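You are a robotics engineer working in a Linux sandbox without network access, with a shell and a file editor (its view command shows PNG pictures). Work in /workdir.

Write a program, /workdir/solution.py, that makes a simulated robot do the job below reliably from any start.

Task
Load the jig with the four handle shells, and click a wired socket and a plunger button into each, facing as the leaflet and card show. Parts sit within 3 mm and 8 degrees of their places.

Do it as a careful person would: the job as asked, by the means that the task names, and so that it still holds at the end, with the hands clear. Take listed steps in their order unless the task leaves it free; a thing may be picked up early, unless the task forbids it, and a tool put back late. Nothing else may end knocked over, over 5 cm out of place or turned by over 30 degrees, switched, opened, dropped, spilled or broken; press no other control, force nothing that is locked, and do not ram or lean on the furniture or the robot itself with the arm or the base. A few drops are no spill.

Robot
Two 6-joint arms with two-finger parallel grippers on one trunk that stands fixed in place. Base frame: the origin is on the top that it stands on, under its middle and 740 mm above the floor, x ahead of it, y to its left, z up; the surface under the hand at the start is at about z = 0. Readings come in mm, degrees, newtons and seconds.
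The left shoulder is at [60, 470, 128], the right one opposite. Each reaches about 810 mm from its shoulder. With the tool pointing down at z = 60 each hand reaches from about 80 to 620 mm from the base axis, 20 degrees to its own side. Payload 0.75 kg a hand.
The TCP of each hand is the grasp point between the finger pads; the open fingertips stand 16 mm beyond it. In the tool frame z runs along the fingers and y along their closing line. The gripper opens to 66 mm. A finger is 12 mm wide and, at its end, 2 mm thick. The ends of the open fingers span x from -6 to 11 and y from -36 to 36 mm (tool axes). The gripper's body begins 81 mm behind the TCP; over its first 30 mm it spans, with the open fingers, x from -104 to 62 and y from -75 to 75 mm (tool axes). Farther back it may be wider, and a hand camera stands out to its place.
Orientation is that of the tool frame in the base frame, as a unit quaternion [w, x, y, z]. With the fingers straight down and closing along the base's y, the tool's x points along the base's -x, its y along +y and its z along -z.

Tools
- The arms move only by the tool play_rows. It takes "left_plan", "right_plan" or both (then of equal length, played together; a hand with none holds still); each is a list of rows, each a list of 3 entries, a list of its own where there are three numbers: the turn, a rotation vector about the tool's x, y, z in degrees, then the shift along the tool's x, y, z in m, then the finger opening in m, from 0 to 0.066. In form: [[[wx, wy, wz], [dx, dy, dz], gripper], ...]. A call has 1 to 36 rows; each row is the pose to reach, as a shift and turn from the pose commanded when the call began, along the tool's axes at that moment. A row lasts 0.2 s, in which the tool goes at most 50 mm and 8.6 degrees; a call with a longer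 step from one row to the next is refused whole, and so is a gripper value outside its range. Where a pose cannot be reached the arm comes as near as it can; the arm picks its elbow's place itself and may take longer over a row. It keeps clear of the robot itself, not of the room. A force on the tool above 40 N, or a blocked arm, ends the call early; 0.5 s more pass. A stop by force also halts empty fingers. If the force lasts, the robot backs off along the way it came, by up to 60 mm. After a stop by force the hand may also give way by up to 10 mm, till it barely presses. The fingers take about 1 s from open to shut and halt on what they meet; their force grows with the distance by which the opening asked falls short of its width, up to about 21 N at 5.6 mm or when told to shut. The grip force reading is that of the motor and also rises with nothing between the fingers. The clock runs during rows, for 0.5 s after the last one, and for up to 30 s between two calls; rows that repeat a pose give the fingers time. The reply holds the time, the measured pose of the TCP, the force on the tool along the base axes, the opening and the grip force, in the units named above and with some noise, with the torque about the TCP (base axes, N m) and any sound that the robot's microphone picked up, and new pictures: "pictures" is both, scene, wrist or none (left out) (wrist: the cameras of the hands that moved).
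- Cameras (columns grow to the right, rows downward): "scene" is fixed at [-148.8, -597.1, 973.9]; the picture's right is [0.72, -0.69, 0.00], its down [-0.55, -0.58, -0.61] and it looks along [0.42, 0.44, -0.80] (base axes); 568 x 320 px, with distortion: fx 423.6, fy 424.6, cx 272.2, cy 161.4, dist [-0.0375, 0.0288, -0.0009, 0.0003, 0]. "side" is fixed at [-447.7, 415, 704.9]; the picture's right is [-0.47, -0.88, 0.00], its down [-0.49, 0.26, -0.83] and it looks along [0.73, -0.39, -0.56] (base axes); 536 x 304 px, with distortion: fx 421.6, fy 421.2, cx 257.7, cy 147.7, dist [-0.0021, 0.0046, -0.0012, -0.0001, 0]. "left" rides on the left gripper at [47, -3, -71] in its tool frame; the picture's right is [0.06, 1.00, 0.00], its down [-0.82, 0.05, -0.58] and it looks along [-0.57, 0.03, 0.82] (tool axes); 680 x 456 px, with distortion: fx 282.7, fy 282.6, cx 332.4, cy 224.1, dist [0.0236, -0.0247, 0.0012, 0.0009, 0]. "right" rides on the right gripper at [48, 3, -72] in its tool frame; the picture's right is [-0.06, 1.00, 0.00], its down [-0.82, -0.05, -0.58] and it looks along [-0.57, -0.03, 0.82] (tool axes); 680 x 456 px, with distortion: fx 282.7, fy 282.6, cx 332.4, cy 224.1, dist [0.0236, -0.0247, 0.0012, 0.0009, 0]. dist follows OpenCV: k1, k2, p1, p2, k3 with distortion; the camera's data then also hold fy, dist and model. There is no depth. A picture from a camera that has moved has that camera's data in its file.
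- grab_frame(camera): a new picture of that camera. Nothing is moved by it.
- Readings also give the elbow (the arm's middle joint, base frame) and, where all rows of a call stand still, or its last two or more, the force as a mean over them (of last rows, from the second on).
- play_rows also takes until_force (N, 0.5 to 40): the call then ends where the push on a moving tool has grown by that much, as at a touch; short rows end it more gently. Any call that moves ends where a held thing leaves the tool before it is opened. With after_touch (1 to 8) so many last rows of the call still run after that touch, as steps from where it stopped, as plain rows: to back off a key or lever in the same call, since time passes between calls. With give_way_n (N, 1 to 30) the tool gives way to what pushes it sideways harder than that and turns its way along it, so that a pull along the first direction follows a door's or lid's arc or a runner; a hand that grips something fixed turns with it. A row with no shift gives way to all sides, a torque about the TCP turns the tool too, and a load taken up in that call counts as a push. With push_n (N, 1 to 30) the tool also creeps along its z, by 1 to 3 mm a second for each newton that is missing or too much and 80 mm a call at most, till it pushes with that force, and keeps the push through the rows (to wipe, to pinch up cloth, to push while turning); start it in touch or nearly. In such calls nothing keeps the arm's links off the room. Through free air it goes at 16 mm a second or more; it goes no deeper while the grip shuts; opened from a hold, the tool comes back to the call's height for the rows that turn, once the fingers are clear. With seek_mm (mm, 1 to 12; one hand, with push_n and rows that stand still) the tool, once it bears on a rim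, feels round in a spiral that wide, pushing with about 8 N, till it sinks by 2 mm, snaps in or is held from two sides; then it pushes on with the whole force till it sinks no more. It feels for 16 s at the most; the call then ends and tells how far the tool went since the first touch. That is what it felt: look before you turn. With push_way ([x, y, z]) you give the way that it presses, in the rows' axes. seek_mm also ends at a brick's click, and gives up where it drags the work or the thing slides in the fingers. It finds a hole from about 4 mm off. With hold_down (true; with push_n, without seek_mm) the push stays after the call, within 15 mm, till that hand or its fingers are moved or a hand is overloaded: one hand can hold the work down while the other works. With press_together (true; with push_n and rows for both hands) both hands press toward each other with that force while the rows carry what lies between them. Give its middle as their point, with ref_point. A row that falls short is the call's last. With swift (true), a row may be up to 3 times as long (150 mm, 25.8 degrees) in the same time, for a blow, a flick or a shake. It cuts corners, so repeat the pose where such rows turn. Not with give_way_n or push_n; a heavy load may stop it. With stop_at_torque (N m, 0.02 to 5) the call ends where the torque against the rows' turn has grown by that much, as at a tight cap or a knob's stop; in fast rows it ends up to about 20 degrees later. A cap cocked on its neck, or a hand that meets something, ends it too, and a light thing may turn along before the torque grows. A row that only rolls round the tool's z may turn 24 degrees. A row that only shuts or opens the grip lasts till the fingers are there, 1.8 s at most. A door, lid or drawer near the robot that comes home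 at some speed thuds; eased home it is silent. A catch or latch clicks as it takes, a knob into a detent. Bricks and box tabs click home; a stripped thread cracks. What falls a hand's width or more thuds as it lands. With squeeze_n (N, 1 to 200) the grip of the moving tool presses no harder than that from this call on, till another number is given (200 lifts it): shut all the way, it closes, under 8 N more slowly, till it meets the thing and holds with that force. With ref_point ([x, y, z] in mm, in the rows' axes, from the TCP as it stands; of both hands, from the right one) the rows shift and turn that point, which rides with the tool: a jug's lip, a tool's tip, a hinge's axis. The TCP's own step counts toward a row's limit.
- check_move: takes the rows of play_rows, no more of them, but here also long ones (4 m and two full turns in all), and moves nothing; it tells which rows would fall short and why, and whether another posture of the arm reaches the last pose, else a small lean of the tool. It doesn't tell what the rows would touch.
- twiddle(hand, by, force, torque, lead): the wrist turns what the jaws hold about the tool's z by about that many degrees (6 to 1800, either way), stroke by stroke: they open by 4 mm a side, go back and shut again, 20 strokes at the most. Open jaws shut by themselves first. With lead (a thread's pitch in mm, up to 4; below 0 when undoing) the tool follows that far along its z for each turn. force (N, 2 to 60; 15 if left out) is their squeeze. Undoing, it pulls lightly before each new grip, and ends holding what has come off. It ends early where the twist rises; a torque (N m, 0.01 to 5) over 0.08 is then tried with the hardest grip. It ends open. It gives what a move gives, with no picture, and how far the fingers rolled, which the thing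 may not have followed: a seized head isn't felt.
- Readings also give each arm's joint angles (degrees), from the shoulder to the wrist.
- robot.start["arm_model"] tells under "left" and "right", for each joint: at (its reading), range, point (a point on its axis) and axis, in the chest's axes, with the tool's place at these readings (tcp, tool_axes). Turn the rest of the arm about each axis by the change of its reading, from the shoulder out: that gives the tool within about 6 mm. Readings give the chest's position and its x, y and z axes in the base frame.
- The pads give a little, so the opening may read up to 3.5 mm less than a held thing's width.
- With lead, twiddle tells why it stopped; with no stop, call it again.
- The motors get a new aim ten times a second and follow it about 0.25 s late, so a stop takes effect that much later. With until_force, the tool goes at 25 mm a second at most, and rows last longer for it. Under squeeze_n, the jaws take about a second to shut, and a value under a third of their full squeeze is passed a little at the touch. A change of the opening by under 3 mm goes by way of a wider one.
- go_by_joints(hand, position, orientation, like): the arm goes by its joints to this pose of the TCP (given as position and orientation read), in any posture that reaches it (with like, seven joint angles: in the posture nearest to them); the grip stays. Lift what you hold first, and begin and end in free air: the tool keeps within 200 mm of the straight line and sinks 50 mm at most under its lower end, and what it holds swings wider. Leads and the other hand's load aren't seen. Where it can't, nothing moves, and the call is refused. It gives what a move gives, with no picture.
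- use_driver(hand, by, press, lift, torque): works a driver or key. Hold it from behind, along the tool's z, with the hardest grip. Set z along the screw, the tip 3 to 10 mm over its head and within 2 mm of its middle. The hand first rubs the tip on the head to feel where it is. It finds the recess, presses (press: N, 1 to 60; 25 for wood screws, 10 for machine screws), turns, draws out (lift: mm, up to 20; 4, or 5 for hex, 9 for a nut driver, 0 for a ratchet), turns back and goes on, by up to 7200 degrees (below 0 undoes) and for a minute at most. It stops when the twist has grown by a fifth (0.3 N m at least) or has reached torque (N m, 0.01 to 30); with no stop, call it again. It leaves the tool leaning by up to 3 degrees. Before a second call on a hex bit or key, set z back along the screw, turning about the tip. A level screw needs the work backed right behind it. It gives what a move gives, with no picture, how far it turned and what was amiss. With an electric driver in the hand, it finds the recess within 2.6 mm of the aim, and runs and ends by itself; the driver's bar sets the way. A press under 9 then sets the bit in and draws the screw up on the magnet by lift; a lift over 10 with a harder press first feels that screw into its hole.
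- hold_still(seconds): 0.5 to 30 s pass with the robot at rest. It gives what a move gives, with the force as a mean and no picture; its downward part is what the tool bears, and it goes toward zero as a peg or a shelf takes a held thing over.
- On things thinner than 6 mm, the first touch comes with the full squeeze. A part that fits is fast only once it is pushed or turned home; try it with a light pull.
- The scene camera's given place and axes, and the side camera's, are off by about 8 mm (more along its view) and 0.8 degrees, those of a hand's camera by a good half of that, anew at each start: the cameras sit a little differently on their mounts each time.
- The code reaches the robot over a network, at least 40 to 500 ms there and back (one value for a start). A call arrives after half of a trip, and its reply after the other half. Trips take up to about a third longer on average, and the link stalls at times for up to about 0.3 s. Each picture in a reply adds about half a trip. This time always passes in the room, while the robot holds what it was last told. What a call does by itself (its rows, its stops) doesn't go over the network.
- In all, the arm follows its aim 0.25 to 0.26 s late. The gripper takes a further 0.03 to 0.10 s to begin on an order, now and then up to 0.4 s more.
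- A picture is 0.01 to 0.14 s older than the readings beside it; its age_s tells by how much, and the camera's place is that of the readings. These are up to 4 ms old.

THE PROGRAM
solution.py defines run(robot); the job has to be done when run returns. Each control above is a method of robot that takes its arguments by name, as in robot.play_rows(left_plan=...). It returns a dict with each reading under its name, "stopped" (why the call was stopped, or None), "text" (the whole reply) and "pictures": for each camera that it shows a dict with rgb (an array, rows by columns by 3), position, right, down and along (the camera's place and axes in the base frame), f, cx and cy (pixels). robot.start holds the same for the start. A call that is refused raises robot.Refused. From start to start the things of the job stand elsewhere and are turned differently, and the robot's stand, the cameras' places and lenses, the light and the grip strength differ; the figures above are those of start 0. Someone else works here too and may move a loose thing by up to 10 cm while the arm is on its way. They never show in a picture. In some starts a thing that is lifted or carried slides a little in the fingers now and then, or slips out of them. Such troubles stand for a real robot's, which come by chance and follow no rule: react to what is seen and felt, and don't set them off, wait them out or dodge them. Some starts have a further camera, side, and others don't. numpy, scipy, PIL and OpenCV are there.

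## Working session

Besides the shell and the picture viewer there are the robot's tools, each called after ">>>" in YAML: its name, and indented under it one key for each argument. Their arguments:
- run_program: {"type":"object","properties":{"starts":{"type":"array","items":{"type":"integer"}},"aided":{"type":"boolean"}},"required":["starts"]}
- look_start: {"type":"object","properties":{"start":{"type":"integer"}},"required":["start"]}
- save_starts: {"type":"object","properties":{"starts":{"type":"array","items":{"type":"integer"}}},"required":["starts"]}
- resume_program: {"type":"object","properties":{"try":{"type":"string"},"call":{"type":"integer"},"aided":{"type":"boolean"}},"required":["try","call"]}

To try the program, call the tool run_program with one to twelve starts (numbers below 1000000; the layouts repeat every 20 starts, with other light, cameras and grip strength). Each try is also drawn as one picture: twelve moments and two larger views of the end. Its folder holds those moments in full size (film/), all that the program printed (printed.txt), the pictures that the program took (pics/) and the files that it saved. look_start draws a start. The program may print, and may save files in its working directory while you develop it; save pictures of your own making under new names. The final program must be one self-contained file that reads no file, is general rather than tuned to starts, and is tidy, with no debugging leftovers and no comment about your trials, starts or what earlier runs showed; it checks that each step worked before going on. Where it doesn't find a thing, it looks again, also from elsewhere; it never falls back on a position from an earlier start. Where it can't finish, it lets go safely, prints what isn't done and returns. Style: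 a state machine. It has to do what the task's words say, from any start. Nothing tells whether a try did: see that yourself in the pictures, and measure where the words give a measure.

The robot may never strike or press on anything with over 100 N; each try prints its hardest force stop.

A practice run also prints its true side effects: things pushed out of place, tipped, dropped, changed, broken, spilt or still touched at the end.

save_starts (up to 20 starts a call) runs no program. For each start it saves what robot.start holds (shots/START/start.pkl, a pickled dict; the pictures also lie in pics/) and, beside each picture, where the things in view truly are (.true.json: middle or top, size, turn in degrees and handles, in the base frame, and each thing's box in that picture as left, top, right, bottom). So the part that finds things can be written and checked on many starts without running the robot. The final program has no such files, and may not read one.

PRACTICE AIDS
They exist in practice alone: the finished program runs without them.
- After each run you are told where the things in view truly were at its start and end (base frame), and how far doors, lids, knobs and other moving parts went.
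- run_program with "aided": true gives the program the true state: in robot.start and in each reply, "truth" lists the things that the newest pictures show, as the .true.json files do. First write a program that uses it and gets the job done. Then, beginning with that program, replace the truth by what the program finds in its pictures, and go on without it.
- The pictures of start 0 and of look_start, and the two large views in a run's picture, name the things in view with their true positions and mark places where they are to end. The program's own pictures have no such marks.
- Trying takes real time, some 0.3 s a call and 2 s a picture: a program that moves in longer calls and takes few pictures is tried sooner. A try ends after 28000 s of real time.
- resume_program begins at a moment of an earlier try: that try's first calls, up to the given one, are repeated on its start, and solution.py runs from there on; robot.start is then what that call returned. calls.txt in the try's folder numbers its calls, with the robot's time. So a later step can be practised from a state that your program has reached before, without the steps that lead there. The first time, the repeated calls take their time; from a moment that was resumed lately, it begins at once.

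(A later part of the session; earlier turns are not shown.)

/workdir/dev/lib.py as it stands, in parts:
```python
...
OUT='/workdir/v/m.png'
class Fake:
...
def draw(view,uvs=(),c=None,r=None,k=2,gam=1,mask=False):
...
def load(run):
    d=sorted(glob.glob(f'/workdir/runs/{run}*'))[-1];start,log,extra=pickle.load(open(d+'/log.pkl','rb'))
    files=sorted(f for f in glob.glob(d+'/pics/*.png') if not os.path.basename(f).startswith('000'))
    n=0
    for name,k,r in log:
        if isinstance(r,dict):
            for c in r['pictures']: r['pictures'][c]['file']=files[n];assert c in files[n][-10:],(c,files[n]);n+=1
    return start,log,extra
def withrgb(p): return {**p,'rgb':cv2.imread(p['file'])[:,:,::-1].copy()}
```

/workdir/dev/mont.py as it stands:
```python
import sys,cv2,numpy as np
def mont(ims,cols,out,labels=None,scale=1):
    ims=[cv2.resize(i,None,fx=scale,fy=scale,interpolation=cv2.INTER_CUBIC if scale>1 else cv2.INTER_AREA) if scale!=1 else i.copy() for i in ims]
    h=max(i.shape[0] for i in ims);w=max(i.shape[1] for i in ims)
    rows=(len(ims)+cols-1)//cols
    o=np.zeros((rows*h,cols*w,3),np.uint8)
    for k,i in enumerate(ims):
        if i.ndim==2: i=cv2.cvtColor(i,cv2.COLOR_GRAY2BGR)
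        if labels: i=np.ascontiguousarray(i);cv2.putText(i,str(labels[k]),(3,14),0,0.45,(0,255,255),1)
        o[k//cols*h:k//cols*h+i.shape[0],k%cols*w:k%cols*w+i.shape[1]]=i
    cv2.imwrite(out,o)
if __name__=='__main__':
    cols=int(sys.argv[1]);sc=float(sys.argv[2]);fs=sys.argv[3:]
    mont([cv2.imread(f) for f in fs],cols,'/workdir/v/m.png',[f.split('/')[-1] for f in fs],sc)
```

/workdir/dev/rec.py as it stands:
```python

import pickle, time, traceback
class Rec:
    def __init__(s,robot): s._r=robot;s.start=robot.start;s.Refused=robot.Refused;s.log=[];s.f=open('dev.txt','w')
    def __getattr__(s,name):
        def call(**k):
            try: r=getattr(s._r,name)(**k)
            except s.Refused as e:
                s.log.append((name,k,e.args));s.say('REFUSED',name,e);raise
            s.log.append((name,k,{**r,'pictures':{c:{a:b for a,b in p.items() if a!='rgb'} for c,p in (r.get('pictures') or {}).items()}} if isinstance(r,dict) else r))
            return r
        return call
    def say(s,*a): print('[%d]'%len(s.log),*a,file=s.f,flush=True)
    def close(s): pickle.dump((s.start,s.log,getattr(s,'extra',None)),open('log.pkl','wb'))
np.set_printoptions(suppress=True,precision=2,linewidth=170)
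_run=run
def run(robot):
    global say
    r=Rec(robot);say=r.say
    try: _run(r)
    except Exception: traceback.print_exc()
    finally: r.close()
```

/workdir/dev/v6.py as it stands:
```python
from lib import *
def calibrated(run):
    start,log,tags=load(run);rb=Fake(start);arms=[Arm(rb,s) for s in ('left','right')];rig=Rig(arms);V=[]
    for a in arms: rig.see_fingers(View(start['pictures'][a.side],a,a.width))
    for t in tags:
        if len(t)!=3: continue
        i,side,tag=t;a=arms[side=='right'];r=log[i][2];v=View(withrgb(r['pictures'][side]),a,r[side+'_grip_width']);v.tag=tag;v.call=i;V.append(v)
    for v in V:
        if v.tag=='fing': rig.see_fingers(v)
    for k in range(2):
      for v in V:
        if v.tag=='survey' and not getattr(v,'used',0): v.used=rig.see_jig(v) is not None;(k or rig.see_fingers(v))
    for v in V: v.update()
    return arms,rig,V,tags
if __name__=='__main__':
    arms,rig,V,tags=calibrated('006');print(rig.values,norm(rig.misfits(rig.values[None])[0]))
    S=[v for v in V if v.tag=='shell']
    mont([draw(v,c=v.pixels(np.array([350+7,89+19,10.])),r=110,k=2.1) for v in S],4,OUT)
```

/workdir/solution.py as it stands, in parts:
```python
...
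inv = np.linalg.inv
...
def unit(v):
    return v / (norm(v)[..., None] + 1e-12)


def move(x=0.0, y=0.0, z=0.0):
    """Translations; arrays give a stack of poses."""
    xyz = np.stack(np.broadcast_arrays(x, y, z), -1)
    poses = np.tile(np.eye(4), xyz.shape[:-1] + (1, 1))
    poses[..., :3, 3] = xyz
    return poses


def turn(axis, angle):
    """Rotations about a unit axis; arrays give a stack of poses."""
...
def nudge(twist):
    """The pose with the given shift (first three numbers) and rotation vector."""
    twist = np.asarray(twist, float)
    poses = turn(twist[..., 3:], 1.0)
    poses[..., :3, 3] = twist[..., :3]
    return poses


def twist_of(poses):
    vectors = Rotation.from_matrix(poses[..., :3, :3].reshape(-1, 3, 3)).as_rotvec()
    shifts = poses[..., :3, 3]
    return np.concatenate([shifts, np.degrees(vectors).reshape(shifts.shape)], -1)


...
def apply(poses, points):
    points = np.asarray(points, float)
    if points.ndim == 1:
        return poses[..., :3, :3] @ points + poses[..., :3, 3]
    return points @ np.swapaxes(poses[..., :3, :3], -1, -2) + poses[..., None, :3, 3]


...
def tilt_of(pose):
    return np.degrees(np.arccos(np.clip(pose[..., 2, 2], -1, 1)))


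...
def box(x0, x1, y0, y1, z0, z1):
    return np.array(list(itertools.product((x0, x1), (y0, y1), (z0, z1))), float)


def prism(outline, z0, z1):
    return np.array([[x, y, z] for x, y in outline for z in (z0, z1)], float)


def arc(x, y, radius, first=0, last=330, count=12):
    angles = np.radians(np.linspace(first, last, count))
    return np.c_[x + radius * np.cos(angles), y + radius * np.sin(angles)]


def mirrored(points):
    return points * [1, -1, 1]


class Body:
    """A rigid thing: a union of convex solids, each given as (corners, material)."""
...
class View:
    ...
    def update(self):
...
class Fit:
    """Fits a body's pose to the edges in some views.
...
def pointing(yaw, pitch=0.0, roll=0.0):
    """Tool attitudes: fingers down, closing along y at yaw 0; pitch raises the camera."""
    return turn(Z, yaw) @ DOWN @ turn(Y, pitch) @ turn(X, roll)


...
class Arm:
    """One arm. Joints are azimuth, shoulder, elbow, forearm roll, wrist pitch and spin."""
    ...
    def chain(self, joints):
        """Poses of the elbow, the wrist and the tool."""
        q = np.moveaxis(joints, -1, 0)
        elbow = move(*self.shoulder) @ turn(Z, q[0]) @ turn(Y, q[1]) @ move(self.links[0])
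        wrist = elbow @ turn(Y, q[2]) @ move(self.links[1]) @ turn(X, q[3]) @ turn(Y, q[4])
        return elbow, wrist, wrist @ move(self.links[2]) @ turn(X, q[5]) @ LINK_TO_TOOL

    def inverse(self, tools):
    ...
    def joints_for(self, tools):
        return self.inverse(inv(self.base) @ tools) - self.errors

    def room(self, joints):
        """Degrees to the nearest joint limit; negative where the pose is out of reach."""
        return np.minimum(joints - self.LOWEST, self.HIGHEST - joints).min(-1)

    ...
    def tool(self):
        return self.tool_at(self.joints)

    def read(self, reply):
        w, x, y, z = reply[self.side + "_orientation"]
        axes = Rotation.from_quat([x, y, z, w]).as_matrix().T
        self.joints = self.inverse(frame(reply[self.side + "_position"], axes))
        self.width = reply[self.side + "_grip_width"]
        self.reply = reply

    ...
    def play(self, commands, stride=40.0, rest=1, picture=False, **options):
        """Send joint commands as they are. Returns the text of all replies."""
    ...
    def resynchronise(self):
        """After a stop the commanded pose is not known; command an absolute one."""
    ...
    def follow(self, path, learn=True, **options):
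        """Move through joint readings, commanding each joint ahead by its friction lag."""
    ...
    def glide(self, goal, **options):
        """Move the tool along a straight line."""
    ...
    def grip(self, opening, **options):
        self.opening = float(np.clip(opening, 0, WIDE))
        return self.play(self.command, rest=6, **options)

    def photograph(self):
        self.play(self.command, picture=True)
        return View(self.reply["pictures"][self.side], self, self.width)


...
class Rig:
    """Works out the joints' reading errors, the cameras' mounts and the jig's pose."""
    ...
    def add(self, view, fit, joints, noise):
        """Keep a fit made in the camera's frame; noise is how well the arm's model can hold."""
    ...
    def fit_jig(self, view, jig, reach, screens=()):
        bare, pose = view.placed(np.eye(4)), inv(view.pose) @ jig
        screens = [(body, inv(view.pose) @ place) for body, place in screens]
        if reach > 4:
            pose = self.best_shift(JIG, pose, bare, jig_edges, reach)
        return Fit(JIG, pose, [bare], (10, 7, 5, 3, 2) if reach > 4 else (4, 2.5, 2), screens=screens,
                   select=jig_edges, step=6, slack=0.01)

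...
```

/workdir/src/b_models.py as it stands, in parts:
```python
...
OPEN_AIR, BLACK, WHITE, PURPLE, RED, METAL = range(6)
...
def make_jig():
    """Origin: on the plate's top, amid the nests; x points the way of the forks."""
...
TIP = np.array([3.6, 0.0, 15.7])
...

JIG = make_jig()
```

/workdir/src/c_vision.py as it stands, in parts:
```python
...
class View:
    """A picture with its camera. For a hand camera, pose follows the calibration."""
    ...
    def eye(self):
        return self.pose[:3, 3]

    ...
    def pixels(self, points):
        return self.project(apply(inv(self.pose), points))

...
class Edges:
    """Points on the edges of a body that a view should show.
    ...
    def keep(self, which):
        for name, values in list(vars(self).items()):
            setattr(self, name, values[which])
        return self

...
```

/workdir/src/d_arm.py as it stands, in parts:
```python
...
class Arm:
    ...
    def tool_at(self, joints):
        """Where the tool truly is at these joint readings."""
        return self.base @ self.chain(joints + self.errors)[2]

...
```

```bash
cd /workdir; python - <<'E'
s=open('src/b_models.py').read()
s=s.replace('''JIG = make_jig()
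''','''def make_shell():
    """Origin: under the middle of the floor; the fork points along x."""
    profile = np.r_[[(-50, 0), (-50, 27)], arc(38.8, 13.5, 13.5, -90, 90, 7)]
    half = [np.array([[x, y, z] for x, z in profile for y in (20.4, 22.05)]),
            prism(arc(-47.35, 16.8, 2.3, 0, 315, 8), 1, 26), prism(arc(46.6, 16.5, 2.45, 0, 315, 8), 1, 17.4),
            box(50.7, 52.5, 11.6, 20.5, 5, 16.4), box(29.4, 34.7, 11.6, 13.1, 0, 16.4),
            box(43.6, 50.8, 11.6, 13.1, 1, 16.4), box(34.6, 43.7, 11.6, 13.1, 0, 11.1),
            box(20, 27.8, 6.45, 7.8, 1, 7.2)]
    rest = [box(-52.3, -50.9, -20, 20, 0, 27), box(-51, 27.9, -20.5, 20.5, 0, 1.8),
            box(27.75, 29.4, -13.1, 13.1, 0, 7.55), prism(arc(12.8, 15.5, 2.2, 0, 315, 8), 1, 16.4),
            box(19, 20, -7.8, 7.8, 1, 7.2), box(12.6, 13.55, -20.5, -7.55, 1, 6.3),
            box(26.2, 27, -20.5, -7.55, 1, 6.3), box(13.5, 26.2, -8.3, -7.55, 1, 6.3)]
    return Body([(solid, PURPLE) for solid in half + [mirrored(h) for h in half] + rest])


LEAD = np.array([(0.37, 0.77, 12.7), (-2.68, 0.65, 14.67), (-9.26, 1.25, 15.18), (-13.91, 5.07, 16.36),
                 (-18.66, 11.69, 17.45), (-22.42, 13.7, 17.77), (-26.8, 13.67, 17.8)])
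PLUG = np.array([-29.26, 12.97, 18.06])


def wire(points, material):
    solids = []
    for a, b in zip(points, points[1:]):
        along = unit(b - a)
        across = unit(np.cross(along, Z))
        ring = arc(0, 0, 0.76, 0, 315, 8) @ np.array([across, np.cross(along, across)])
        solids.append((np.vstack([a - 0.2 * along + ring, b + 0.2 * along + ring]), material))
    return solids


def make_socket():
    """Origin: under the snout, which goes in first; the lead leaves along -x."""
    return Body([(box(-2.7, 2.7, -6.07, 6.07, 4.0, 10.1), BLACK),
                 (box(-1.83, 0.38, -3.26, 3.26, 9, 12.2), BLACK),
                 (box(-2.58, 2.8, -4.82, 4.82, 2.0, 9.96), METAL),
                 (box(-1.64, 1.86, -4.2, 4.2, 0, 2.1), METAL),
                 (box(-2.39, 2.39, -2.23, 2.23, -1.09, 1.09) + PLUG, WHITE)]
                + wire(LEAD, RED) + wire(LEAD - 1.23 * Y, BLACK))


def make_button():
    """Origin: under the middle of the foot; the flat side faces -y."""
    def section(radius, middle, flat):
        return np.vstack([arc(0, middle, radius, 0, 180, 9), [[-radius, flat], [radius, flat]]])
    return Body([(prism(section(5.3, -1.0, -4.3), 0, 4), PURPLE),
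                 (prism(section(4.6, -0.6, -3.86), 3.5, 19.15), PURPLE)])


JIG, SHELL, SOCKET, BUTTON = make_jig(), make_shell(), make_socket(), make_button()
''')
open('src/b_models.py','w').write(s)
E
cat > dev/st7.py <<'E'
from v6 import *
arms,rig,V,tags=calibrated('007');S=[v for v in V if v.tag=='nest']
N=rig.jig@move(y=36);scr=[(Body([(box(-53,53,-22.3,22.3,0,27.3),PURPLE)]),N)]
for v in S:
    v.update();f=rig.fit_jig(v,rig.jig,10,scr)
    if f.score>.5: rig.add(v,f,v.joints,(.25,.07))
start,log,_=load('007')
pickle.dump((start,rig.values),open('/workdir/dev/st7.pkl','wb'))
for a in arms: print(a.joints_for(move(300,a.sign*420,260)@pointing(0)))
print(log[-1][2]['text'])
E
cd dev; python st7.py
cat > x1.py <<'E'
import pickle
def restore(robot):
    start,values=pickle.load(open('/workdir/dev/st7.pkl','rb'));now=robot.start;robot.start=start
    arms=[Arm(robot,s) for s in ('left','right')];rig=Rig(arms)
    for a,own in zip(arms,values[3:].reshape(2,15)):
        a.errors,a.base=own[:6].copy(),move(*own[12:]);a.mount=a.told_mount@nudge(own[6:12]);a.read(now);a.resynchronise();a.command=a.joints.copy()
    rig.jig=move(*values[:2],10)@turn(Z,values[2]);return arms,rig
def hop(a,goal,z=110):
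    here=a.tool
    if here[2,3]<z-5: a.glide(move(z=z-here[2,3])@here)
    if goal[2,3]<z: a.follow(a.joints_for(move(z=z-goal[2,3])@goal));a.glide(goal,rest=2)
    else: a.follow(a.joints_for(goal),rest=2)
def aim(target,att,dist,up):
    d=apply(turn(Y,up),[-.574,0,.819]);cam=np.array([47.5,0,-71.5])
    return move(*(np.array(target)-att[:3,:3]@(cam+d*dist)))@att
def descend(a,goal,heights,point=TIP):
    for h in heights:
        a.glide(move(z=h)@goal);say('  h',h,apply(a.tool,point)-apply(goal,point))
def grasp(z,pitch,flip,x=0): return move(x,0,z)@pointing(180*flip,pitch)@move(*-TIP)
def run(robot):
    (L,R),rig=restore(robot);a=R;robot.extra=T=[]
    def snap(tag):
        v=a.photograph();T.append((len(robot.log)-1,a.side,tag));return v
    att=turn(Z,-75)@turn(Y,-29.1);P=move(*(np.array([332,-103,2.1])-apply(att,SOCKET.centre)))@att
    views=[]
    for yaw in (20,100):
        hop(a,aim(apply(P,[-8,0,8]),pointing(yaw,0),135,15));views.append(snap('sock'))
    f=max([Fit(SOCKET,move(x,y)@P,views,(6,4,2,1.5),step=2.5,prior=(move(x,y)@P,(4,4,4,5,5,5))) for x in (-4,-2,0,2,4) for y in (-4,-2,0,2,4)],key=Fit.merit);say('socket',f.score,twist_of(inv(P)@f.pose));P=f.pose
    best=None
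    for flip in (0,1):
        for pitch in (-15,15):
            G=grasp(6,pitch,flip);N=rig.jig@move(y=36)@move(23.85,-.6,1.8)
            say(flip,pitch,tilt_of(P@G),a.room(a.joints_for(P@G)),a.room(a.joints_for(N@G)))
            sc=min(a.room(a.joints_for(P@G)),a.room(a.joints_for(N@G)))-100*(tilt_of(P@G)<160)
            if best is None or sc>best[0]: best=sc,G
    G=best[1];a.grip(24);hop(a,move(z=30)@P@G);descend(a,P@G,(18,12,7,3,0));v=snap('pre')
    f=Fit(SOCKET,P,[v],(4,2,1.5),step=2.5,prior=(P,(1,1,1,2,2,2)));say('pre',f.score,twist_of(inv(P)@f.pose))
    held=inv(a.tool)@P;a.grip(0);say('width',a.width,a.reply['right_grasp_force']);a.glide(move(z=60)@a.tool)
    v=snap('held');f=Fit(SOCKET,a.tool@held,[v],(8,5,3,2,1.5),step=2.5,prior=(a.tool@held,(1.5,1,1.5,3,6,3)));say('held',f.score,twist_of(inv(a.tool@held)@f.pose));held=inv(a.tool)@f.pose
    hop(a,move(z=30)@N@inv(held));v=snap('over')
    f=Fit(SOCKET,a.tool@held,[v],(8,5,3,2,1.5),step=2.5,prior=(a.tool@held,(1.5,1,1.5,3,6,3)));say('held',f.score,twist_of(inv(a.tool@held)@f.pose))
    S=rig.jig@move(y=35.4);f=Fit(SHELL,S,[v],(3,2,1.5),select=lambda e:(e.outward[:,2]>.5)&(e.points[:,2]>4),prior=(S,(1,1,.2,.1,.1,.5)));say('shell',f.score,twist_of(inv(S)@f.pose));N=f.pose@move(23.85,0,1.8)
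    goal=N@inv(held);say('CHECKPOINT');pickle.dump((goal,held,N,a.command,a.lags,a.heading),open('cp.pkl','wb'))
    for h in (20,14,10,8,6,4,2,0,-3,-6,-10,-15,-20):
        t=a.glide(move(z=h)@goal,learn=h>6) if h>=0 else a.play(a.inverse(move(z=-4)@a.chain(a.command)[2]));say('in',h,twist_of(inv(N)@a.tool@held),a.reply['right_contact_force'],[l for l in t.split('\n') if 'sound' in l or 'click' in l or 'hear' in l])
    snap('in');a.glide(a.tool,learn=False);a.grip(17);a.glide(move(z=45)@a.tool);a.grip(50);snap('after')
E
cd ..; cat src/[a-y]_*.py dev/x1.py dev/rec.py > solution.py
```

```text
[-12.64 -99.82  93.93   1.67  95.28 -14.96]
[  12.79 -100.04   94.17   -2.19   95.31   14.56]
time: 493.2
left_position: [301.2, 424.8, 260.5]
left_orientation: [0.01, -0.022, 1.0, 0.003]
left_contact_force: [3.7, -0.5, 0.8]
left_torque: [-0.02, -0.01, 0.0]
left_grip_width: 65.6
left_grasp_force: 0.1
left_joint angles: [11.1, -21.9, 0.0, 105.8, -0.6, 95.0, 13.5]
left_elbow: [5.1, 480.9, 428.8]
right_position: [302.1, -424.4, 267.9]
right_orientation: [0.016, 0.013, 1.0, -0.004]
right_contact_force: [10.7, 2.4, 9.2]
right_torque: [-0.16, 0.37, 0.06]
right_grip_width: 66.0
right_grasp_force: 0.1
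right_joint angles: [11.3, -22.0, 0.0, 104.5, -0.8, 95.8, 12.7]
right_elbow: [3.9, -481.0, 428.1]
right joints allow a turn about the tool's z of: [160.0, -180.0]
chest position: [0.0, -0.1, 128.1]
chest axes: [[1.0, 0.0, 0.0], [0.0, 1.0, 0.0], [0.0, 0.0, 1.0]]
```

>>> resume_program:
  try: "007_start13"
  call: 327

```text
start 13: the program ran to its end; ended at 560 s after 45 calls; force stops 0; side effects: jig shell0 is still touched; picture: runs/008_start13/film.png
truly, at the start (base frame, mm): handle shell middle [28.0, 189.0, 14.0], turned 105.0 degrees; handle shell middle [223.0, 282.0, 24.0], turned -91.0 degrees; handle shell middle [291.0, 278.0, 24.0], turned -86.0 degrees; handle shell middle [350.0, 89.0, 14.0], turned 70.0 degrees; wired socket middle [127.0, -110.0, 2.0], turned -100.0 degrees; plunger button middle [368.0, -261.0, 10.0], turned -134.0 degrees; wired socket middle [332.0, -103.0, 2.0], turned -75.0 degrees; plunger button middle [354.0, -221.0, 10.0], turned 97.0 degrees; wired socket middle [191.0, -353.0, 2.0], turned 58.0 degrees; plunger button middle [314.0, -330.0, 4.0], turned -44.0 degrees; wired socket middle [123.0, -262.0, 2.0], turned -159.0 degrees; plunger button middle [352.0, -38.0, 10.0], turned 121.0 degrees; leaflet middle [529.0, 31.0, 133.0], turned -85.0 degrees; long parts block middle [238.0, -243.0, 14.0], turned -101.0 degrees; detail card middle [533.0, -390.0, 133.0], turned -86.0 degrees; narrow foam tray middle [257.0, 280.0, 8.0], turned -88.0 degrees
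truly, at the end (base frame, mm): handle shell middle [217.0, 45.0, 67.0], turned 0.0 degrees; handle shell middle [223.0, 282.0, 24.0], turned -91.0 degrees; handle shell middle [291.0, 278.0, 24.0], turned -86.0 degrees; handle shell middle [350.0, 89.0, 14.0], turned 70.0 degrees; wired socket middle [127.0, -110.0, 2.0], turned -100.0 degrees; plunger button middle [368.0, -261.0, 10.0], turned -134.0 degrees; wired socket middle [226.0, 50.0, 64.0], turned 0.0 degrees; plunger button middle [354.0, -221.0, 10.0], turned 97.0 degrees; plunger button middle [314.0, -330.0, 4.0], turned -44.0 degrees; wired socket middle [123.0, -262.0, 2.0], turned -159.0 degrees; plunger button middle [352.0, -38.0, 10.0], turned 121.0 degrees; narrow foam tray middle [257.0, 280.0, 8.0], turned -88.0 degrees; leaflet middle [529.0, 31.0, 133.0], turned -85.0 degrees; long parts block middle [238.0, -243.0, 14.0], turned -101.0 degrees
```

```bash
cd /workdir; cat runs/008_start13/dev.txt runs/008_start13/printed.txt; cd dev; cat > sh.py <<'E'
from lib import *
d=sorted(glob.glob(f'/workdir/runs/{sys.argv[1]}*'))[-1];fs=[f for f in sorted(glob.glob(d+'/pics/*.png')) if not os.path.basename(f).startswith('000')]
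a,b=int(sys.argv[2]),int(sys.argv[3]);fs=fs[a:b or None];crop=len(sys.argv)>4
ims=[cv2.imread(f) for f in fs]
if crop: ims=[cv2.resize(i[80:300,220:460],None,fx=2,fy=2,interpolation=cv2.INTER_CUBIC) for i in ims]
mont(ims,4 if crop else 3,OUT,[os.path.basename(f) for f in fs],1 if crop else .9)
E
python sh.py 008 -7 0 c
```

```text
[9] socket 0.6607643813827091 [-1.02 -2.06  0.39 -0.12 -0.09 -0.32]
[9] 0 -15 135.80974102565048 17.452040178183694 27.116067287066464
[9] 0 15 165.80966390876512 32.70388570193984 17.706832847950352
[9] 1 -15 165.80966390876515 35.00283550256683 18.651717106054548
[9] 1 15 135.8097410256505 16.078322064462043 27.33792169813382
[14]   h 18 [-0.49 -0.73 18.6 ]
[15]   h 12 [-0.18 -0.36 13.01]
[16]   h 7 [ 0.17 -0.94  6.39]
[17]   h 3 [0.15 1.25 3.18]
[18]   h 0 [ 0.    0.76 -0.91]
[19] pre 0.6015018138499412 [-0.9  -0.25 -0.29 -0.01  1.28  0.19]
[20] width 10.9 23.8
[22] held 0.6856338042882771 [-1.25 -0.89 -0.06 -0.63  2.36  0.34]
[26] held 0.6809428081382365 [-0.29  0.16  0.03  0.17 -0.69  0.23]
[26] shell 0.6314075660706501 [ 0.1  -0.28 -0.03 -0.   -0.    0.04]
[26] CHECKPOINT
[27] in 20 [ 0.51  0.22 21.65 -0.18 -0.04 -0.02] [-2.4, -5.2, 2.7] []
[28] in 14 [ 0.97  1.51 17.13  0.04 -0.17 -0.07] [2.7, 6.9, 5.6] []
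[29] in 10 [ 0.93  1.01 10.26  0.41  0.05 -0.05] [3.4, 8.2, 6.2] []
[30] in 8 [ 0.01  0.77  9.05  0.06  0.06 -0.01] [0.0, -3.4, 2.3] []
[31] in 6 [ 0.48 -0.22  7.72 -0.16 -0.17  0.12] [0.8, 0.7, 4.4] []
[32] in 4 [ 0.09  0.09  5.02 -0.16 -0.17  0.11] [2.9, 6.3, 5.7] []
[33] in 2 [ 1.44 -0.36  3.3  -0.05 -0.29  0.08] [2.6, 6.1, 4.7] []
[34] in 0 [ 1.09 -0.89  1.72 -0.16 -0.17  0.08] [3.4, 7.1, 5.0] []
[35] in -3 [ 1.82 -0.05  1.22  0.19 -0.18  0.03] [2.9, 7.8, 9.3] []
[36] in -6 [ 1.92  0.38  1.12  0.29 -0.19 -0.09] [6.2, 13.3, 15.7] []
[37] in -10 [ 1.84  0.68  1.02  0.53 -0.2  -0.01] [5.9, 12.9, 18.6] []
[38] in -15 [ 1.85  0.97  0.92  0.74 -0.2  -0.16] [5.2, 9.6, 21.8] []
[39] in -20 [ 1.96  1.01  0.93  0.84 -0.2  -0.29] [2.8, 7.0, 25.9] []
```

View /workdir/v/m.png

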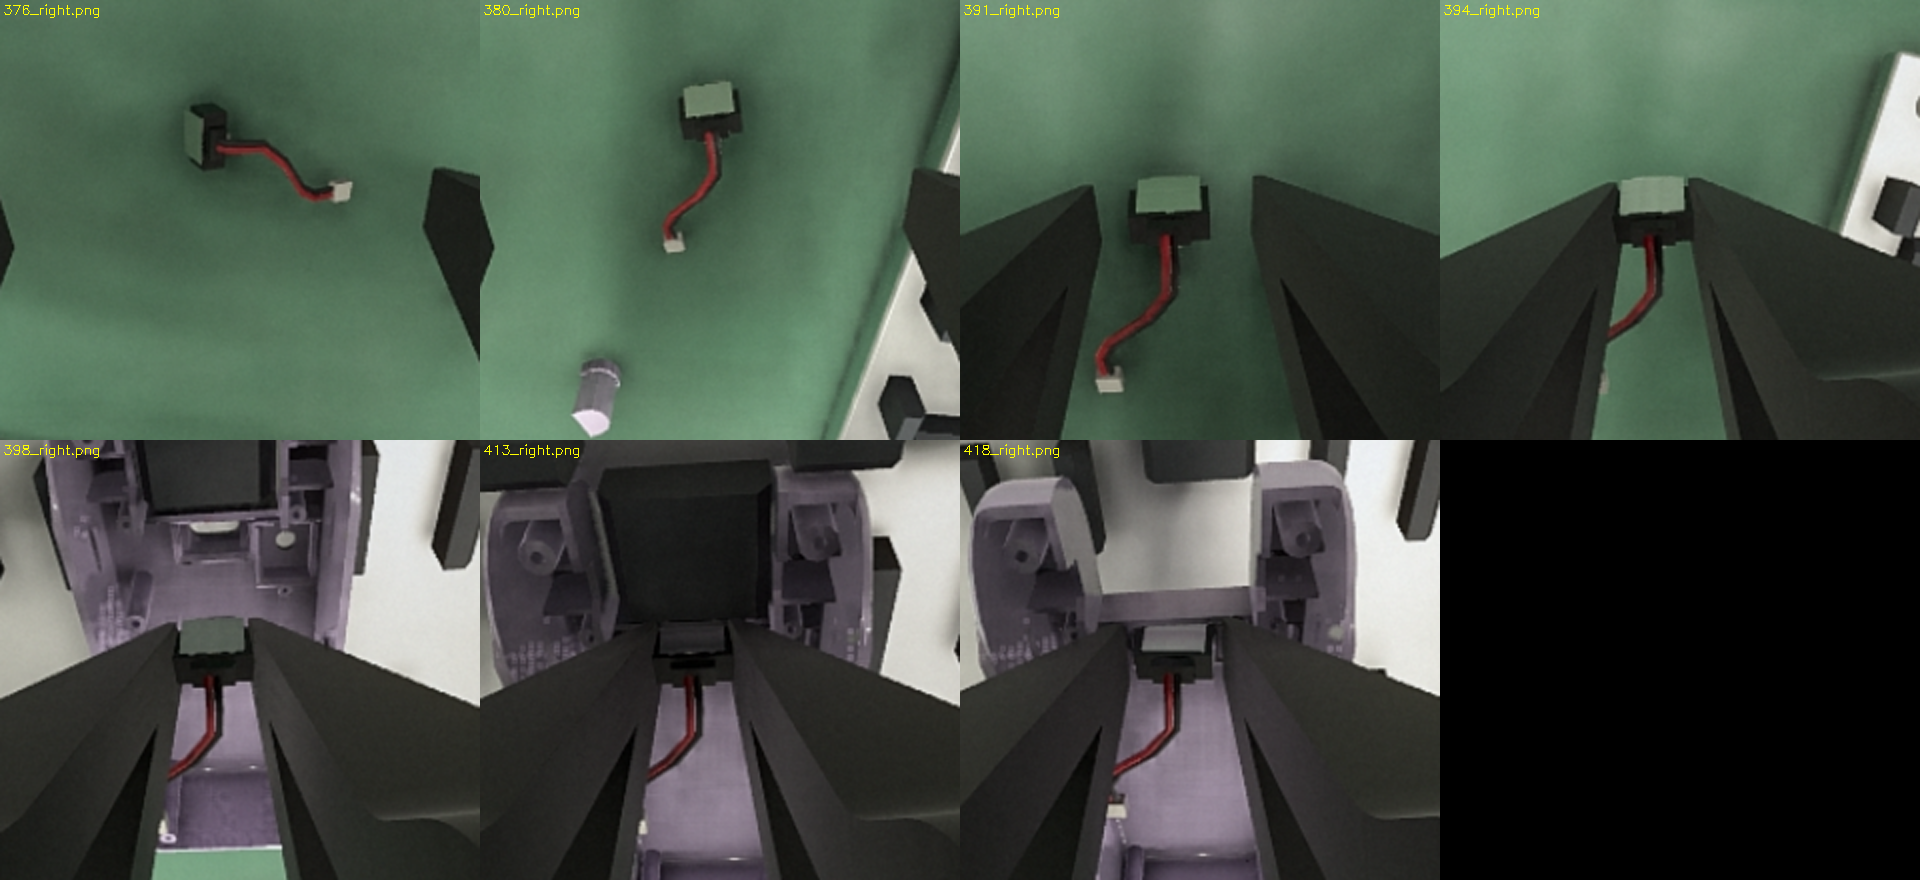

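```bash
cd /workdir/dev; python - <<'E'
import pickle
s,log,x=pickle.load(open('/workdir/runs/008_start13/log.pkl','rb'))
base=set(l.split(':')[0] for l in log[5][2]['text'].split('\n'))
for i,(n,k,r) in enumerate(log):
    if i>=26: print(i+1,r['right_grip_width'],r['right_grasp_force'],r['stopped'],[l for l in r['text'].split('\n') if l.split(':')[0] not in base],set(r)-set(log[5][2]))
print(log[5][2]['text'],log[5][2].keys())
E
```

```text
27 10.9 23.7 None [] set()
28 10.9 23.8 None [] set()
29 10.9 24.0 None [] set()
30 10.9 24.0 None [] set()
31 10.9 23.5 None [] set()
32 10.9 23.4 None [] set()
33 10.9 24.1 None [] set()
34 10.9 23.1 None [] set()
35 10.9 24.1 None [] set()
36 10.9 24.4 None [] set()
37 10.9 23.8 None [] set()
38 11.2 24.0 None [] set()
39 11.2 24.1 None [] set()
40 11.2 24.1 None ['left_mean force: [-1.27, 0.05, -0.06]', 'right_mean force: [2.99, 5.32, 25.42]'] {'right_mean force', 'left_mean force'}
41 11.2 24.4 None ['left_mean force: [-1.27, 0.07, -0.12]', 'right_mean force: [2.37, 3.67, 24.79]'] {'right_mean force', 'left_mean force'}
42 14.3 0.1 None ['left_mean force: [-0.92, 0.24, -0.19]', 'right_mean force: [-3.6, -7.24, -0.66]'] {'right_mean force', 'left_mean force'}
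43 14.3 0.0 None [] set()
44 15.0 0.1 None ['left_mean force: [-0.79, 0.06, -0.12]', 'right_mean force: [-0.43, -0.38, -5.72]'] {'right_mean force', 'left_mean force'}
45 15.0 0.0 None ['left_mean force: [-1.0, 0.03, -0.1]', 'right_mean force: [0.88, 2.76, -3.88]'] {'right_mean force', 'left_mean force'}
time: 501.4
left_position: [299.9, 425.0, 269.6]
left_orientation: [0.006, -0.022, 1.0, 0.004]
left_contact_force: [-4.9, 1.0, -5.5]
left_torque: [-0.04, -0.22, -0.03]
left_grip_width: 65.6
left_grasp_force: 0.0
left_joint angles: [11.1, -21.6, 0.0, 103.8, -0.6, 97.2, 13.5]
left_elbow: [5.8, 481.0, 429.1]
right_position: [333.2, -110.7, 110.1]
right_orientation: [0.012, -0.167, 0.986, -0.014]
right_contact_force: [-1.6, -2.2, -7.9]
right_torque: [0.34, -0.14, 0.01]
right_grip_width: 66.0
right_grasp_force: 0.0
right_joint angles: [53.7, 20.8, 0.0, 84.2, -2.2, 75.2, 35.0]
right_elbow: [155.9, -339.0, 387.2]
right joints allow a turn about the tool's z of: [140.0, -210.0]
chest position: [0.0, -0.1, 128.1]
chest axes: [[1.0, 0.0, 0.0], [0.0, 1.0, 0.0], [0.0, 0.0, 1.0]] dict_keys(['stopped', 'text', 'time', 'left_position', 'left_orientation', 'left_contact_force', 'left_torque', 'left_grip_width', 'left_grasp_force', 'left_joint angles', 'left_elbow', 'right_position', 'right_orientation', 'right_contact_force', 'right_torque', 'right_grip_width', 'right_grasp_force', 'right_joint angles', 'right_elbow', "right joints allow a turn about the tool's z of", 'chest position', 'chest axes', 'pictures'])
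```

```bash
cd /workdir; tail -2 runs/008_start13/calls.txt; python - <<'E'
s=open('dev/x1.py').read();s=s[:s.index('def run(robot)')]
s=s.replace('a.read(now);a.resynchronise();a.command=a.joints.copy()','a.read(now)')
open('dev/x0.py','w').write(s+'''
def extra(t): return [l for l in t.split('\\n') if not any(k in l for k in('time:','left_','right_','chest','joints allow'))]
''')
E
cat > dev/x2.py <<'E'
def run(robot):
    (L,R),rig=restore(robot);a=R;robot.extra=T=[]
    goal,held,N,a.command,a.lags,a.heading=pickle.load(open('/workdir/runs/008_start13/cp.pkl','rb'));a.opening=0
    def snap(tag):
        v=a.photograph();T.append((len(robot.log)-1,a.side,tag));return v
    def tell(tag,t): say(tag,twist_of(inv(N)@a.tool@held),a.width,a.reply['right_contact_force'],a.reply['stopped'],extra(t))
    for h in (20,14,10,7): tell(h,a.glide(move(-1.5,1.5,h)@goal))
    way=(a.tool[:3,:3].T@-Z).tolist()
    a.read(robot.play_rows(right_plan=[[[0,0,0],[0,0,0],0]]*3,push_n=20,seek_mm=4,push_way=way,pictures='none'));tell('seek',a.reply['text']);say(a.reply['time']);
    a.command=a.joints.copy();snap('in');tell('still',a.reply['text'])
    tell('open',a.grip(14.6));a.read(robot.play_rows(right_plan=[[[0,0,0],(a.tool[:3,:3].T@Z*.04).tolist(),.0146]]*3,pictures='none'));tell('up',a.reply['text']);a.resynchronise();a.command=a.joints.copy()
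    snap('after');a.grip(0)
    G=N@grasp(12.2,0,1,-.7)
    for h in (20,10,4): a.glide(move(z=h)@G)
    for k in range(12):
        t=a.play(a.inverse(move(z=-4)@a.chain(a.command)[2]));say('press',apply(inv(N)@a.tool,TIP),a.reply['right_contact_force'],extra(t))
    a.glide(move(z=20)@a.tool,learn=False);snap('after');a.glide(move(z=20)@a.tool);a.grip(60);snap('after')
E
cat src/[a-y]_*.py dev/x0.py dev/x2.py dev/rec.py > solution.py
```

```text
371 558.6 s play_rows
372 559.6 s play_rows
```

>>> resume_program:
  try: "008_start13"
  call: 353

```text
start 13: the program ran to its end; ended at 575 s after 31 calls; force stops 1, the hardest at 40 N; side effects: none; picture: runs/009_start13/film.png
truly, at the start (base frame, mm): handle shell middle [28.0, 189.0, 14.0], turned 105.0 degrees; handle shell middle [223.0, 282.0, 24.0], turned -91.0 degrees; handle shell middle [291.0, 278.0, 24.0], turned -86.0 degrees; handle shell middle [350.0, 89.0, 14.0], turned 70.0 degrees; wired socket middle [127.0, -110.0, 2.0], turned -100.0 degrees; plunger button middle [368.0, -261.0, 10.0], turned -134.0 degrees; wired socket middle [332.0, -103.0, 2.0], turned -75.0 degrees; plunger button middle [354.0, -221.0, 10.0], turned 97.0 degrees; wired socket middle [191.0, -353.0, 2.0], turned 58.0 degrees; plunger button middle [314.0, -330.0, 4.0], turned -44.0 degrees; wired socket middle [123.0, -262.0, 2.0], turned -159.0 degrees; plunger button middle [352.0, -38.0, 10.0], turned 121.0 degrees; leaflet middle [529.0, 31.0, 133.0], turned -85.0 degrees; long parts block middle [238.0, -243.0, 14.0], turned -101.0 degrees; detail card middle [533.0, -390.0, 133.0], turned -86.0 degrees; narrow foam tray middle [257.0, 280.0, 8.0], turned -88.0 degrees
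truly, at the end (base frame, mm): handle shell middle [218.0, 40.0, 24.0], turned 0.0 degrees; handle shell middle [223.0, 282.0, 24.0], turned -91.0 degrees; handle shell middle [291.0, 278.0, 24.0], turned -86.0 degrees; handle shell middle [350.0, 89.0, 14.0], turned 70.0 degrees; wired socket middle [127.0, -110.0, 2.0], turned -100.0 degrees; wired socket middle [227.0, 44.0, 17.0], turned 6.0 degrees; plunger button middle [354.0, -221.0, 10.0], turned 97.0 degrees; plunger button middle [314.0, -330.0, 4.0], turned -44.0 degrees; wired socket middle [123.0, -262.0, 2.0], turned -159.0 degrees; plunger button middle [352.0, -38.0, 10.0], turned 121.0 degrees; narrow foam tray middle [257.0, 280.0, 8.0], turned -88.0 degrees; leaflet middle [529.0, 31.0, 133.0], turned -85.0 degrees; long parts block middle [238.0, -243.0, 14.0], turned -101.0 degrees
```

```bash
cd /workdir; cat runs/009_start13/dev.txt runs/009_start13/printed.txt; cd dev; python sh.py 009 -4 0 c
```

```text
[1] 20 [-1.93  1.03 21.16 -0.17  0.07  0.09] 10.9 [-4.6, -8.1, 1.2] None []
[2] 14 [-0.71  2.95 16.43  0.16 -0.17  0.03] 10.9 [2.7, 6.5, 5.0] None []
[3] 10 [-0.6   2.62 12.63  0.28 -0.18 -0.02] 10.9 [2.3, 6.5, 4.9] None []
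[4] 7 [-0.59  2.29  7.63  0.16 -0.17 -0.03] 10.9 [2.6, 6.7, 6.1] None []
[5] seek [-1.13  1.92  0.81 -0.16  0.53 -0.12] 10.9 [6.4, 14.3, 4.4] stopped in row 3 (right hand): the force on the tool passed its limit at 40 N (the readings are from after the stop); the commanded pose is now the measured one ['the right tool went since the first touch: [-0.2, 0.0, -0.6]', 'stops so far: 1, the hardest at 40 N', 'stopped in row 3 (right hand): the force on the tool passed its limit at 40 N (the readings are from after the stop); the commanded pose is now the measured one']
[5] 543.6
[6] still [-1.13  1.92  0.91 -0.16  0.53 -0.12] 10.9 [5.2, 12.3, 4.8] None ['stops so far: 1, the hardest at 40 N']
[7] open [-1.18  2.46  1.3  -0.04  0.41 -0.02] 15.0 [4.1, 9.7, 1.8] None ['stops so far: 1, the hardest at 40 N']
[8] up [-2.6  -1.19 24.68 -1.51  1.04  0.22] 15.0 [-2.5, -4.5, -8.2] None ['stops so far: 1, the hardest at 40 N']
[15] press [-1.06  1.3  17.26] [-5.4, -17.9, -0.7] ['stops so far: 1, the hardest at 40 N']
[16] press [-0.13  4.11 16.16] [0.9, 0.0, 4.4] ['stops so far: 1, the hardest at 40 N']
[17] press [ 0.13  4.99 12.95] [2.0, 6.4, 6.5] ['stops so far: 1, the hardest at 40 N']
[18] press [-0.    5.47 10.04] [2.9, 8.8, 8.0] ['stops so far: 1, the hardest at 40 N']
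[19] press [0.26 6.56 9.84] [3.9, 12.9, 13.1] ['stops so far: 1, the hardest at 40 N']
[20] press [0.32 8.01 9.44] [5.6, 16.6, 15.4] ['stops so far: 1, the hardest at 40 N']
[21] press [0.41 9.69 8.94] [5.9, 16.6, 16.3] ['stops so far: 1, the hardest at 40 N']
[22] press [ 0.23 10.38  5.54] [2.7, 8.8, 15.6] ['stops so far: 1, the hardest at 40 N']
[23] press [ 0.24 10.42  5.44] [3.8, 14.1, 20.6] ['stops so far: 1, the hardest at 40 N']
[24] press [ 0.29 10.54  5.34] [3.6, 11.3, 24.3] ['stops so far: 1, the hardest at 40 N']
[25] press [ 0.36 10.74  5.34] [2.2, 10.4, 28.0] ['stops so far: 1, the hardest at 40 N']
[26] press [ 0.37 11.07  5.34] [1.7, 7.2, 32.6] ['stops so far: 1, the hardest at 40 N']
```

View /workdir/v/m.png

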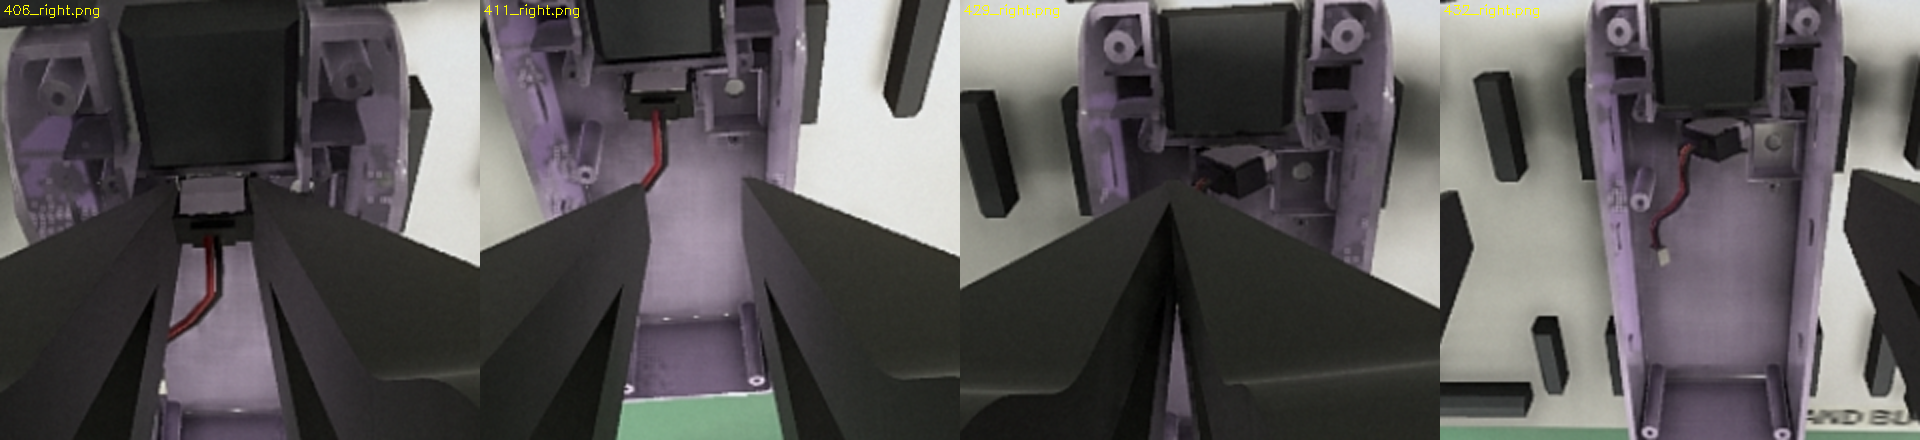

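```bash
cd /workdir/dev; cat > k4.py <<'E'
from lib import *
start,log,tags=load('007');a=Arm(Fake(start),'right')
def jac(a,q):
    P=a.chain(q+np.eye(7,6,-1)*1e-3)[2];d=P[1:]@inv(P[0]);w=twist_of(d)[:,3:]/1e-3;v=(P[1:,:3,3]-P[0,:3,3])/1e-3
    return np.c_[v*180/np.pi/1000,w]
D=[]
def add(r,c):
    a.read(r);D.append(np.r_[a.joints-c,jac(a,a.joints)@np.r_[r['right_contact_force'],r['right_torque']]])
for t in tags:
    if t[0]=='mark': add(log[t[2]-1][2],t[3])
n=len(D)
s,log8,_=pickle.load(open('/workdir/runs/008_start13/log.pkl','rb'));goal,held,N,c,lags,h=pickle.load(open('/workdir/runs/008_start13/cp.pkl','rb'));print(lags)
for name,k,r in log8[26:41]:
    w,d,g=k['right_plan'][-1];c=a.inverse(a.chain(c)[2]@nudge(np.r_[np.array(d)*1000,w]));add(r,c);print(D[-1])
D=np.array(D)
for j in range(6):
    for sl in (slice(0,n),slice(n,None)):
        p=np.polyfit(D[sl,j],D[sl,6+j],1);print(j,p,'Nm/deg',np.corrcoef(D[sl,j],D[sl,6+j])[0,1].round(2),end=' | ')
    print()
E
python k4.py
```

```text
[[ 0.19  1.88  0.12 -0.5   0.4   0.27]
 [-0.08  0.33 -0.43 -0.67  0.37 -0.01]]
[ 0.19  0.53 -1.13 -0.79  1.02  0.44  0.31 -0.92  0.71  0.05  1.3   0.  ]
[ 0.21  0.68 -1.85 -0.88  1.44  0.63 -0.11 -3.24 -2.99  0.2  -1.02  0.04]
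[ 0.06  0.61 -1.12 -0.62  0.8   0.35 -0.22 -3.76 -3.59  0.2  -1.32  0.03]
[-0.08  0.7  -1.53 -0.42  1.07  0.04 -0.61 -0.96  0.14 -0.19  0.67  0.  ]
[-0.05  0.7  -1.76 -0.69  1.37  0.47 -0.28 -2.29 -1.3   0.17  0.05  0.02]
[ 0.    0.73 -1.74 -0.93  1.29  0.52 -0.32 -3.32 -2.95  0.25 -0.9   0.03]
[ 0.15  0.59 -1.54 -1.    1.09  0.4  -0.19 -2.78 -2.63  0.13 -0.88  0.03]
[ 0.14  0.55 -1.53 -0.94  1.28  0.4  -0.43 -3.06 -3.02  0.1  -1.11  0.04]
[ 0.06  0.3  -1.74 -0.82  1.43  0.36 -0.03 -5.41 -4.32  0.31 -1.11  0.04]
[ 0.05  0.06 -2.06 -0.79  1.86  0.55 -0.66 -9.37 -7.64  0.37 -2.18  0.  ]
[  0.03  -0.33  -2.09  -0.72   2.07   0.47  -0.64 -10.81  -8.26   0.52  -1.97   0.06]
[  0.01  -0.74  -2.08  -0.64   2.25   0.6   -0.92 -12.15  -8.25   0.49  -1.21   0.12]
[ -0.02  -1.1   -2.18  -0.61   2.6    0.76  -0.15 -13.97  -8.47   0.78  -0.41   0.13]
[ -0.03  -1.19  -2.    -0.56   2.41   0.72  -0.76 -13.21  -7.76   0.52  -0.12   0.14]
[ -0.04  -1.18  -2.02  -0.56   2.42   0.71  -0.71 -12.61  -6.89   0.44   0.39   0.13]
0 [0.63 0.02] Nm/deg 0.25 | 0 [ 2.2  -0.48] Nm/deg 0.6 | 
1 [ 3.6  -0.33] Nm/deg 0.65 | 1 [ 6.15 -6.9 ] Nm/deg 0.96 | 
2 [5.2  0.17] Nm/deg 0.58 | 2 [7.68 9.03] Nm/deg 0.81 | 
3 [-0.12 -0.05] Nm/deg -0.07 | 3 [0.25 0.48] Nm/deg 0.18 | 
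4 [0.58 0.34] Nm/deg 0.13 | 4 [-0.17 -0.38] Nm/deg -0.11 | 
5 [ 0.04 -0.01] Nm/deg 0.16 | 5 [ 0.2  -0.05] Nm/deg 0.73 | 
```

```bash
cd /workdir/dev; cat >> lib.py <<'E'
def restored(run):
    start,values=pickle.load(open('/workdir/dev/st7.pkl','rb'));arms=[Arm(Fake(start),s) for s in ('left','right')];rig=Rig(arms)
    for a,own in zip(arms,values[3:].reshape(2,15)): a.errors,a.base=own[:6].copy(),move(*own[12:]);a.mount=a.told_mount@nudge(own[6:12])
    rig.jig=move(*values[:2],10)@turn(Z,values[2])
    d=sorted(glob.glob(f'/workdir/runs/{run}*'))[-1];s,log,tags=pickle.load(open(d+'/log.pkl','rb'))
    files=sorted(f for f in glob.glob(d+'/pics/*.png'))[-len(tags):];V=[]
    for (i,side,tag),f in zip(tags,files):
        r=log[i][2];v=View(withrgb({**r['pictures'][side],'file':f}),arms[side=='right'],r[side+'_grip_width']);v.tag=tag;V.append(v)
    return arms,rig,V
shell_sel=lambda e:(e.outward[:,2]>.5)&(e.points[:,2]>4)
E
cat > q1.py <<'E'
from lib import *
ims=[]
for run,ks in (('008',(5,6)),('009',(0,1))):
  arms,rig,V=restored(run)
  for k in ks:
    v=V[k];S=rig.jig@move(y=35.4)
    if (run,k)==('008',6): S=move(0,4,43)@S
    f=max([Fit(SHELL,move(z=z)@S,[v],(8,5,3,2,1.5),select=shell_sel,prior=(S,(3,3,3,1,1,.5))) for z in (-2,0,2)],key=Fit.merit);say=print
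    print('shell',f.score,twist_of(inv(S)@f.pose));S=f.pose
    g=max([Fit(SOCKET,S@move(23.85,0,z),[v],(3,2,1.5),step=2.5,prior=(S@move(23.85,0,z),(.1,.3,2,2,3,2))) for z in (0,1,2,3)],key=Fit.merit);print('  socket',g.score,twist_of(inv(S)@g.pose),'tip',apply(inv(S)@v.arm.tool_at(v.joints),TIP))
    e=Edges(SHELL,S,v,step=2);e.keep(shell_sel(e));ims.append(draw(v,[Edges(SOCKET,g.pose,v,step=2).pixels,e.pixels],v.pixels(g.pose[:3,3]),90,5,.6))
mont(ims,2,OUT)
E
python q1.py
```

```text
shell 0.33437330841900686 [ 0.21 -0.43 -0.63 -0.18  0.34  0.25]
  socket 0.5574144691976834 [23.85  0.36  2.5  -2.32  1.61  0.31] tip [24.71  1.24  9.16]
shell 0.5020079906063158 [ 0.28  0.16  0.76  0.48 -0.42  0.32]
  socket 0.5843857012834398 [23.83 -0.05  0.99 -3.06 -2.83 -0.41] tip [24.37  0.37  9.08]
shell 0.3545607875702609 [-0.14  0.14 -0.44  0.2   0.35 -0.47]
  socket 0.23429203820411354 [23.86  0.08  2.22  0.54  2.    0.12] tip [21.9   1.87  8.9 ]
shell 0.5763190853629092 [ 0.76  0.63 -0.    0.06 -0.11 -0.1 ]
  socket 0.6050132553020526 [23.82  0.02  1.94 -2.28 -1.22 -0.24] tip [19.01 -4.7  35.84]
```

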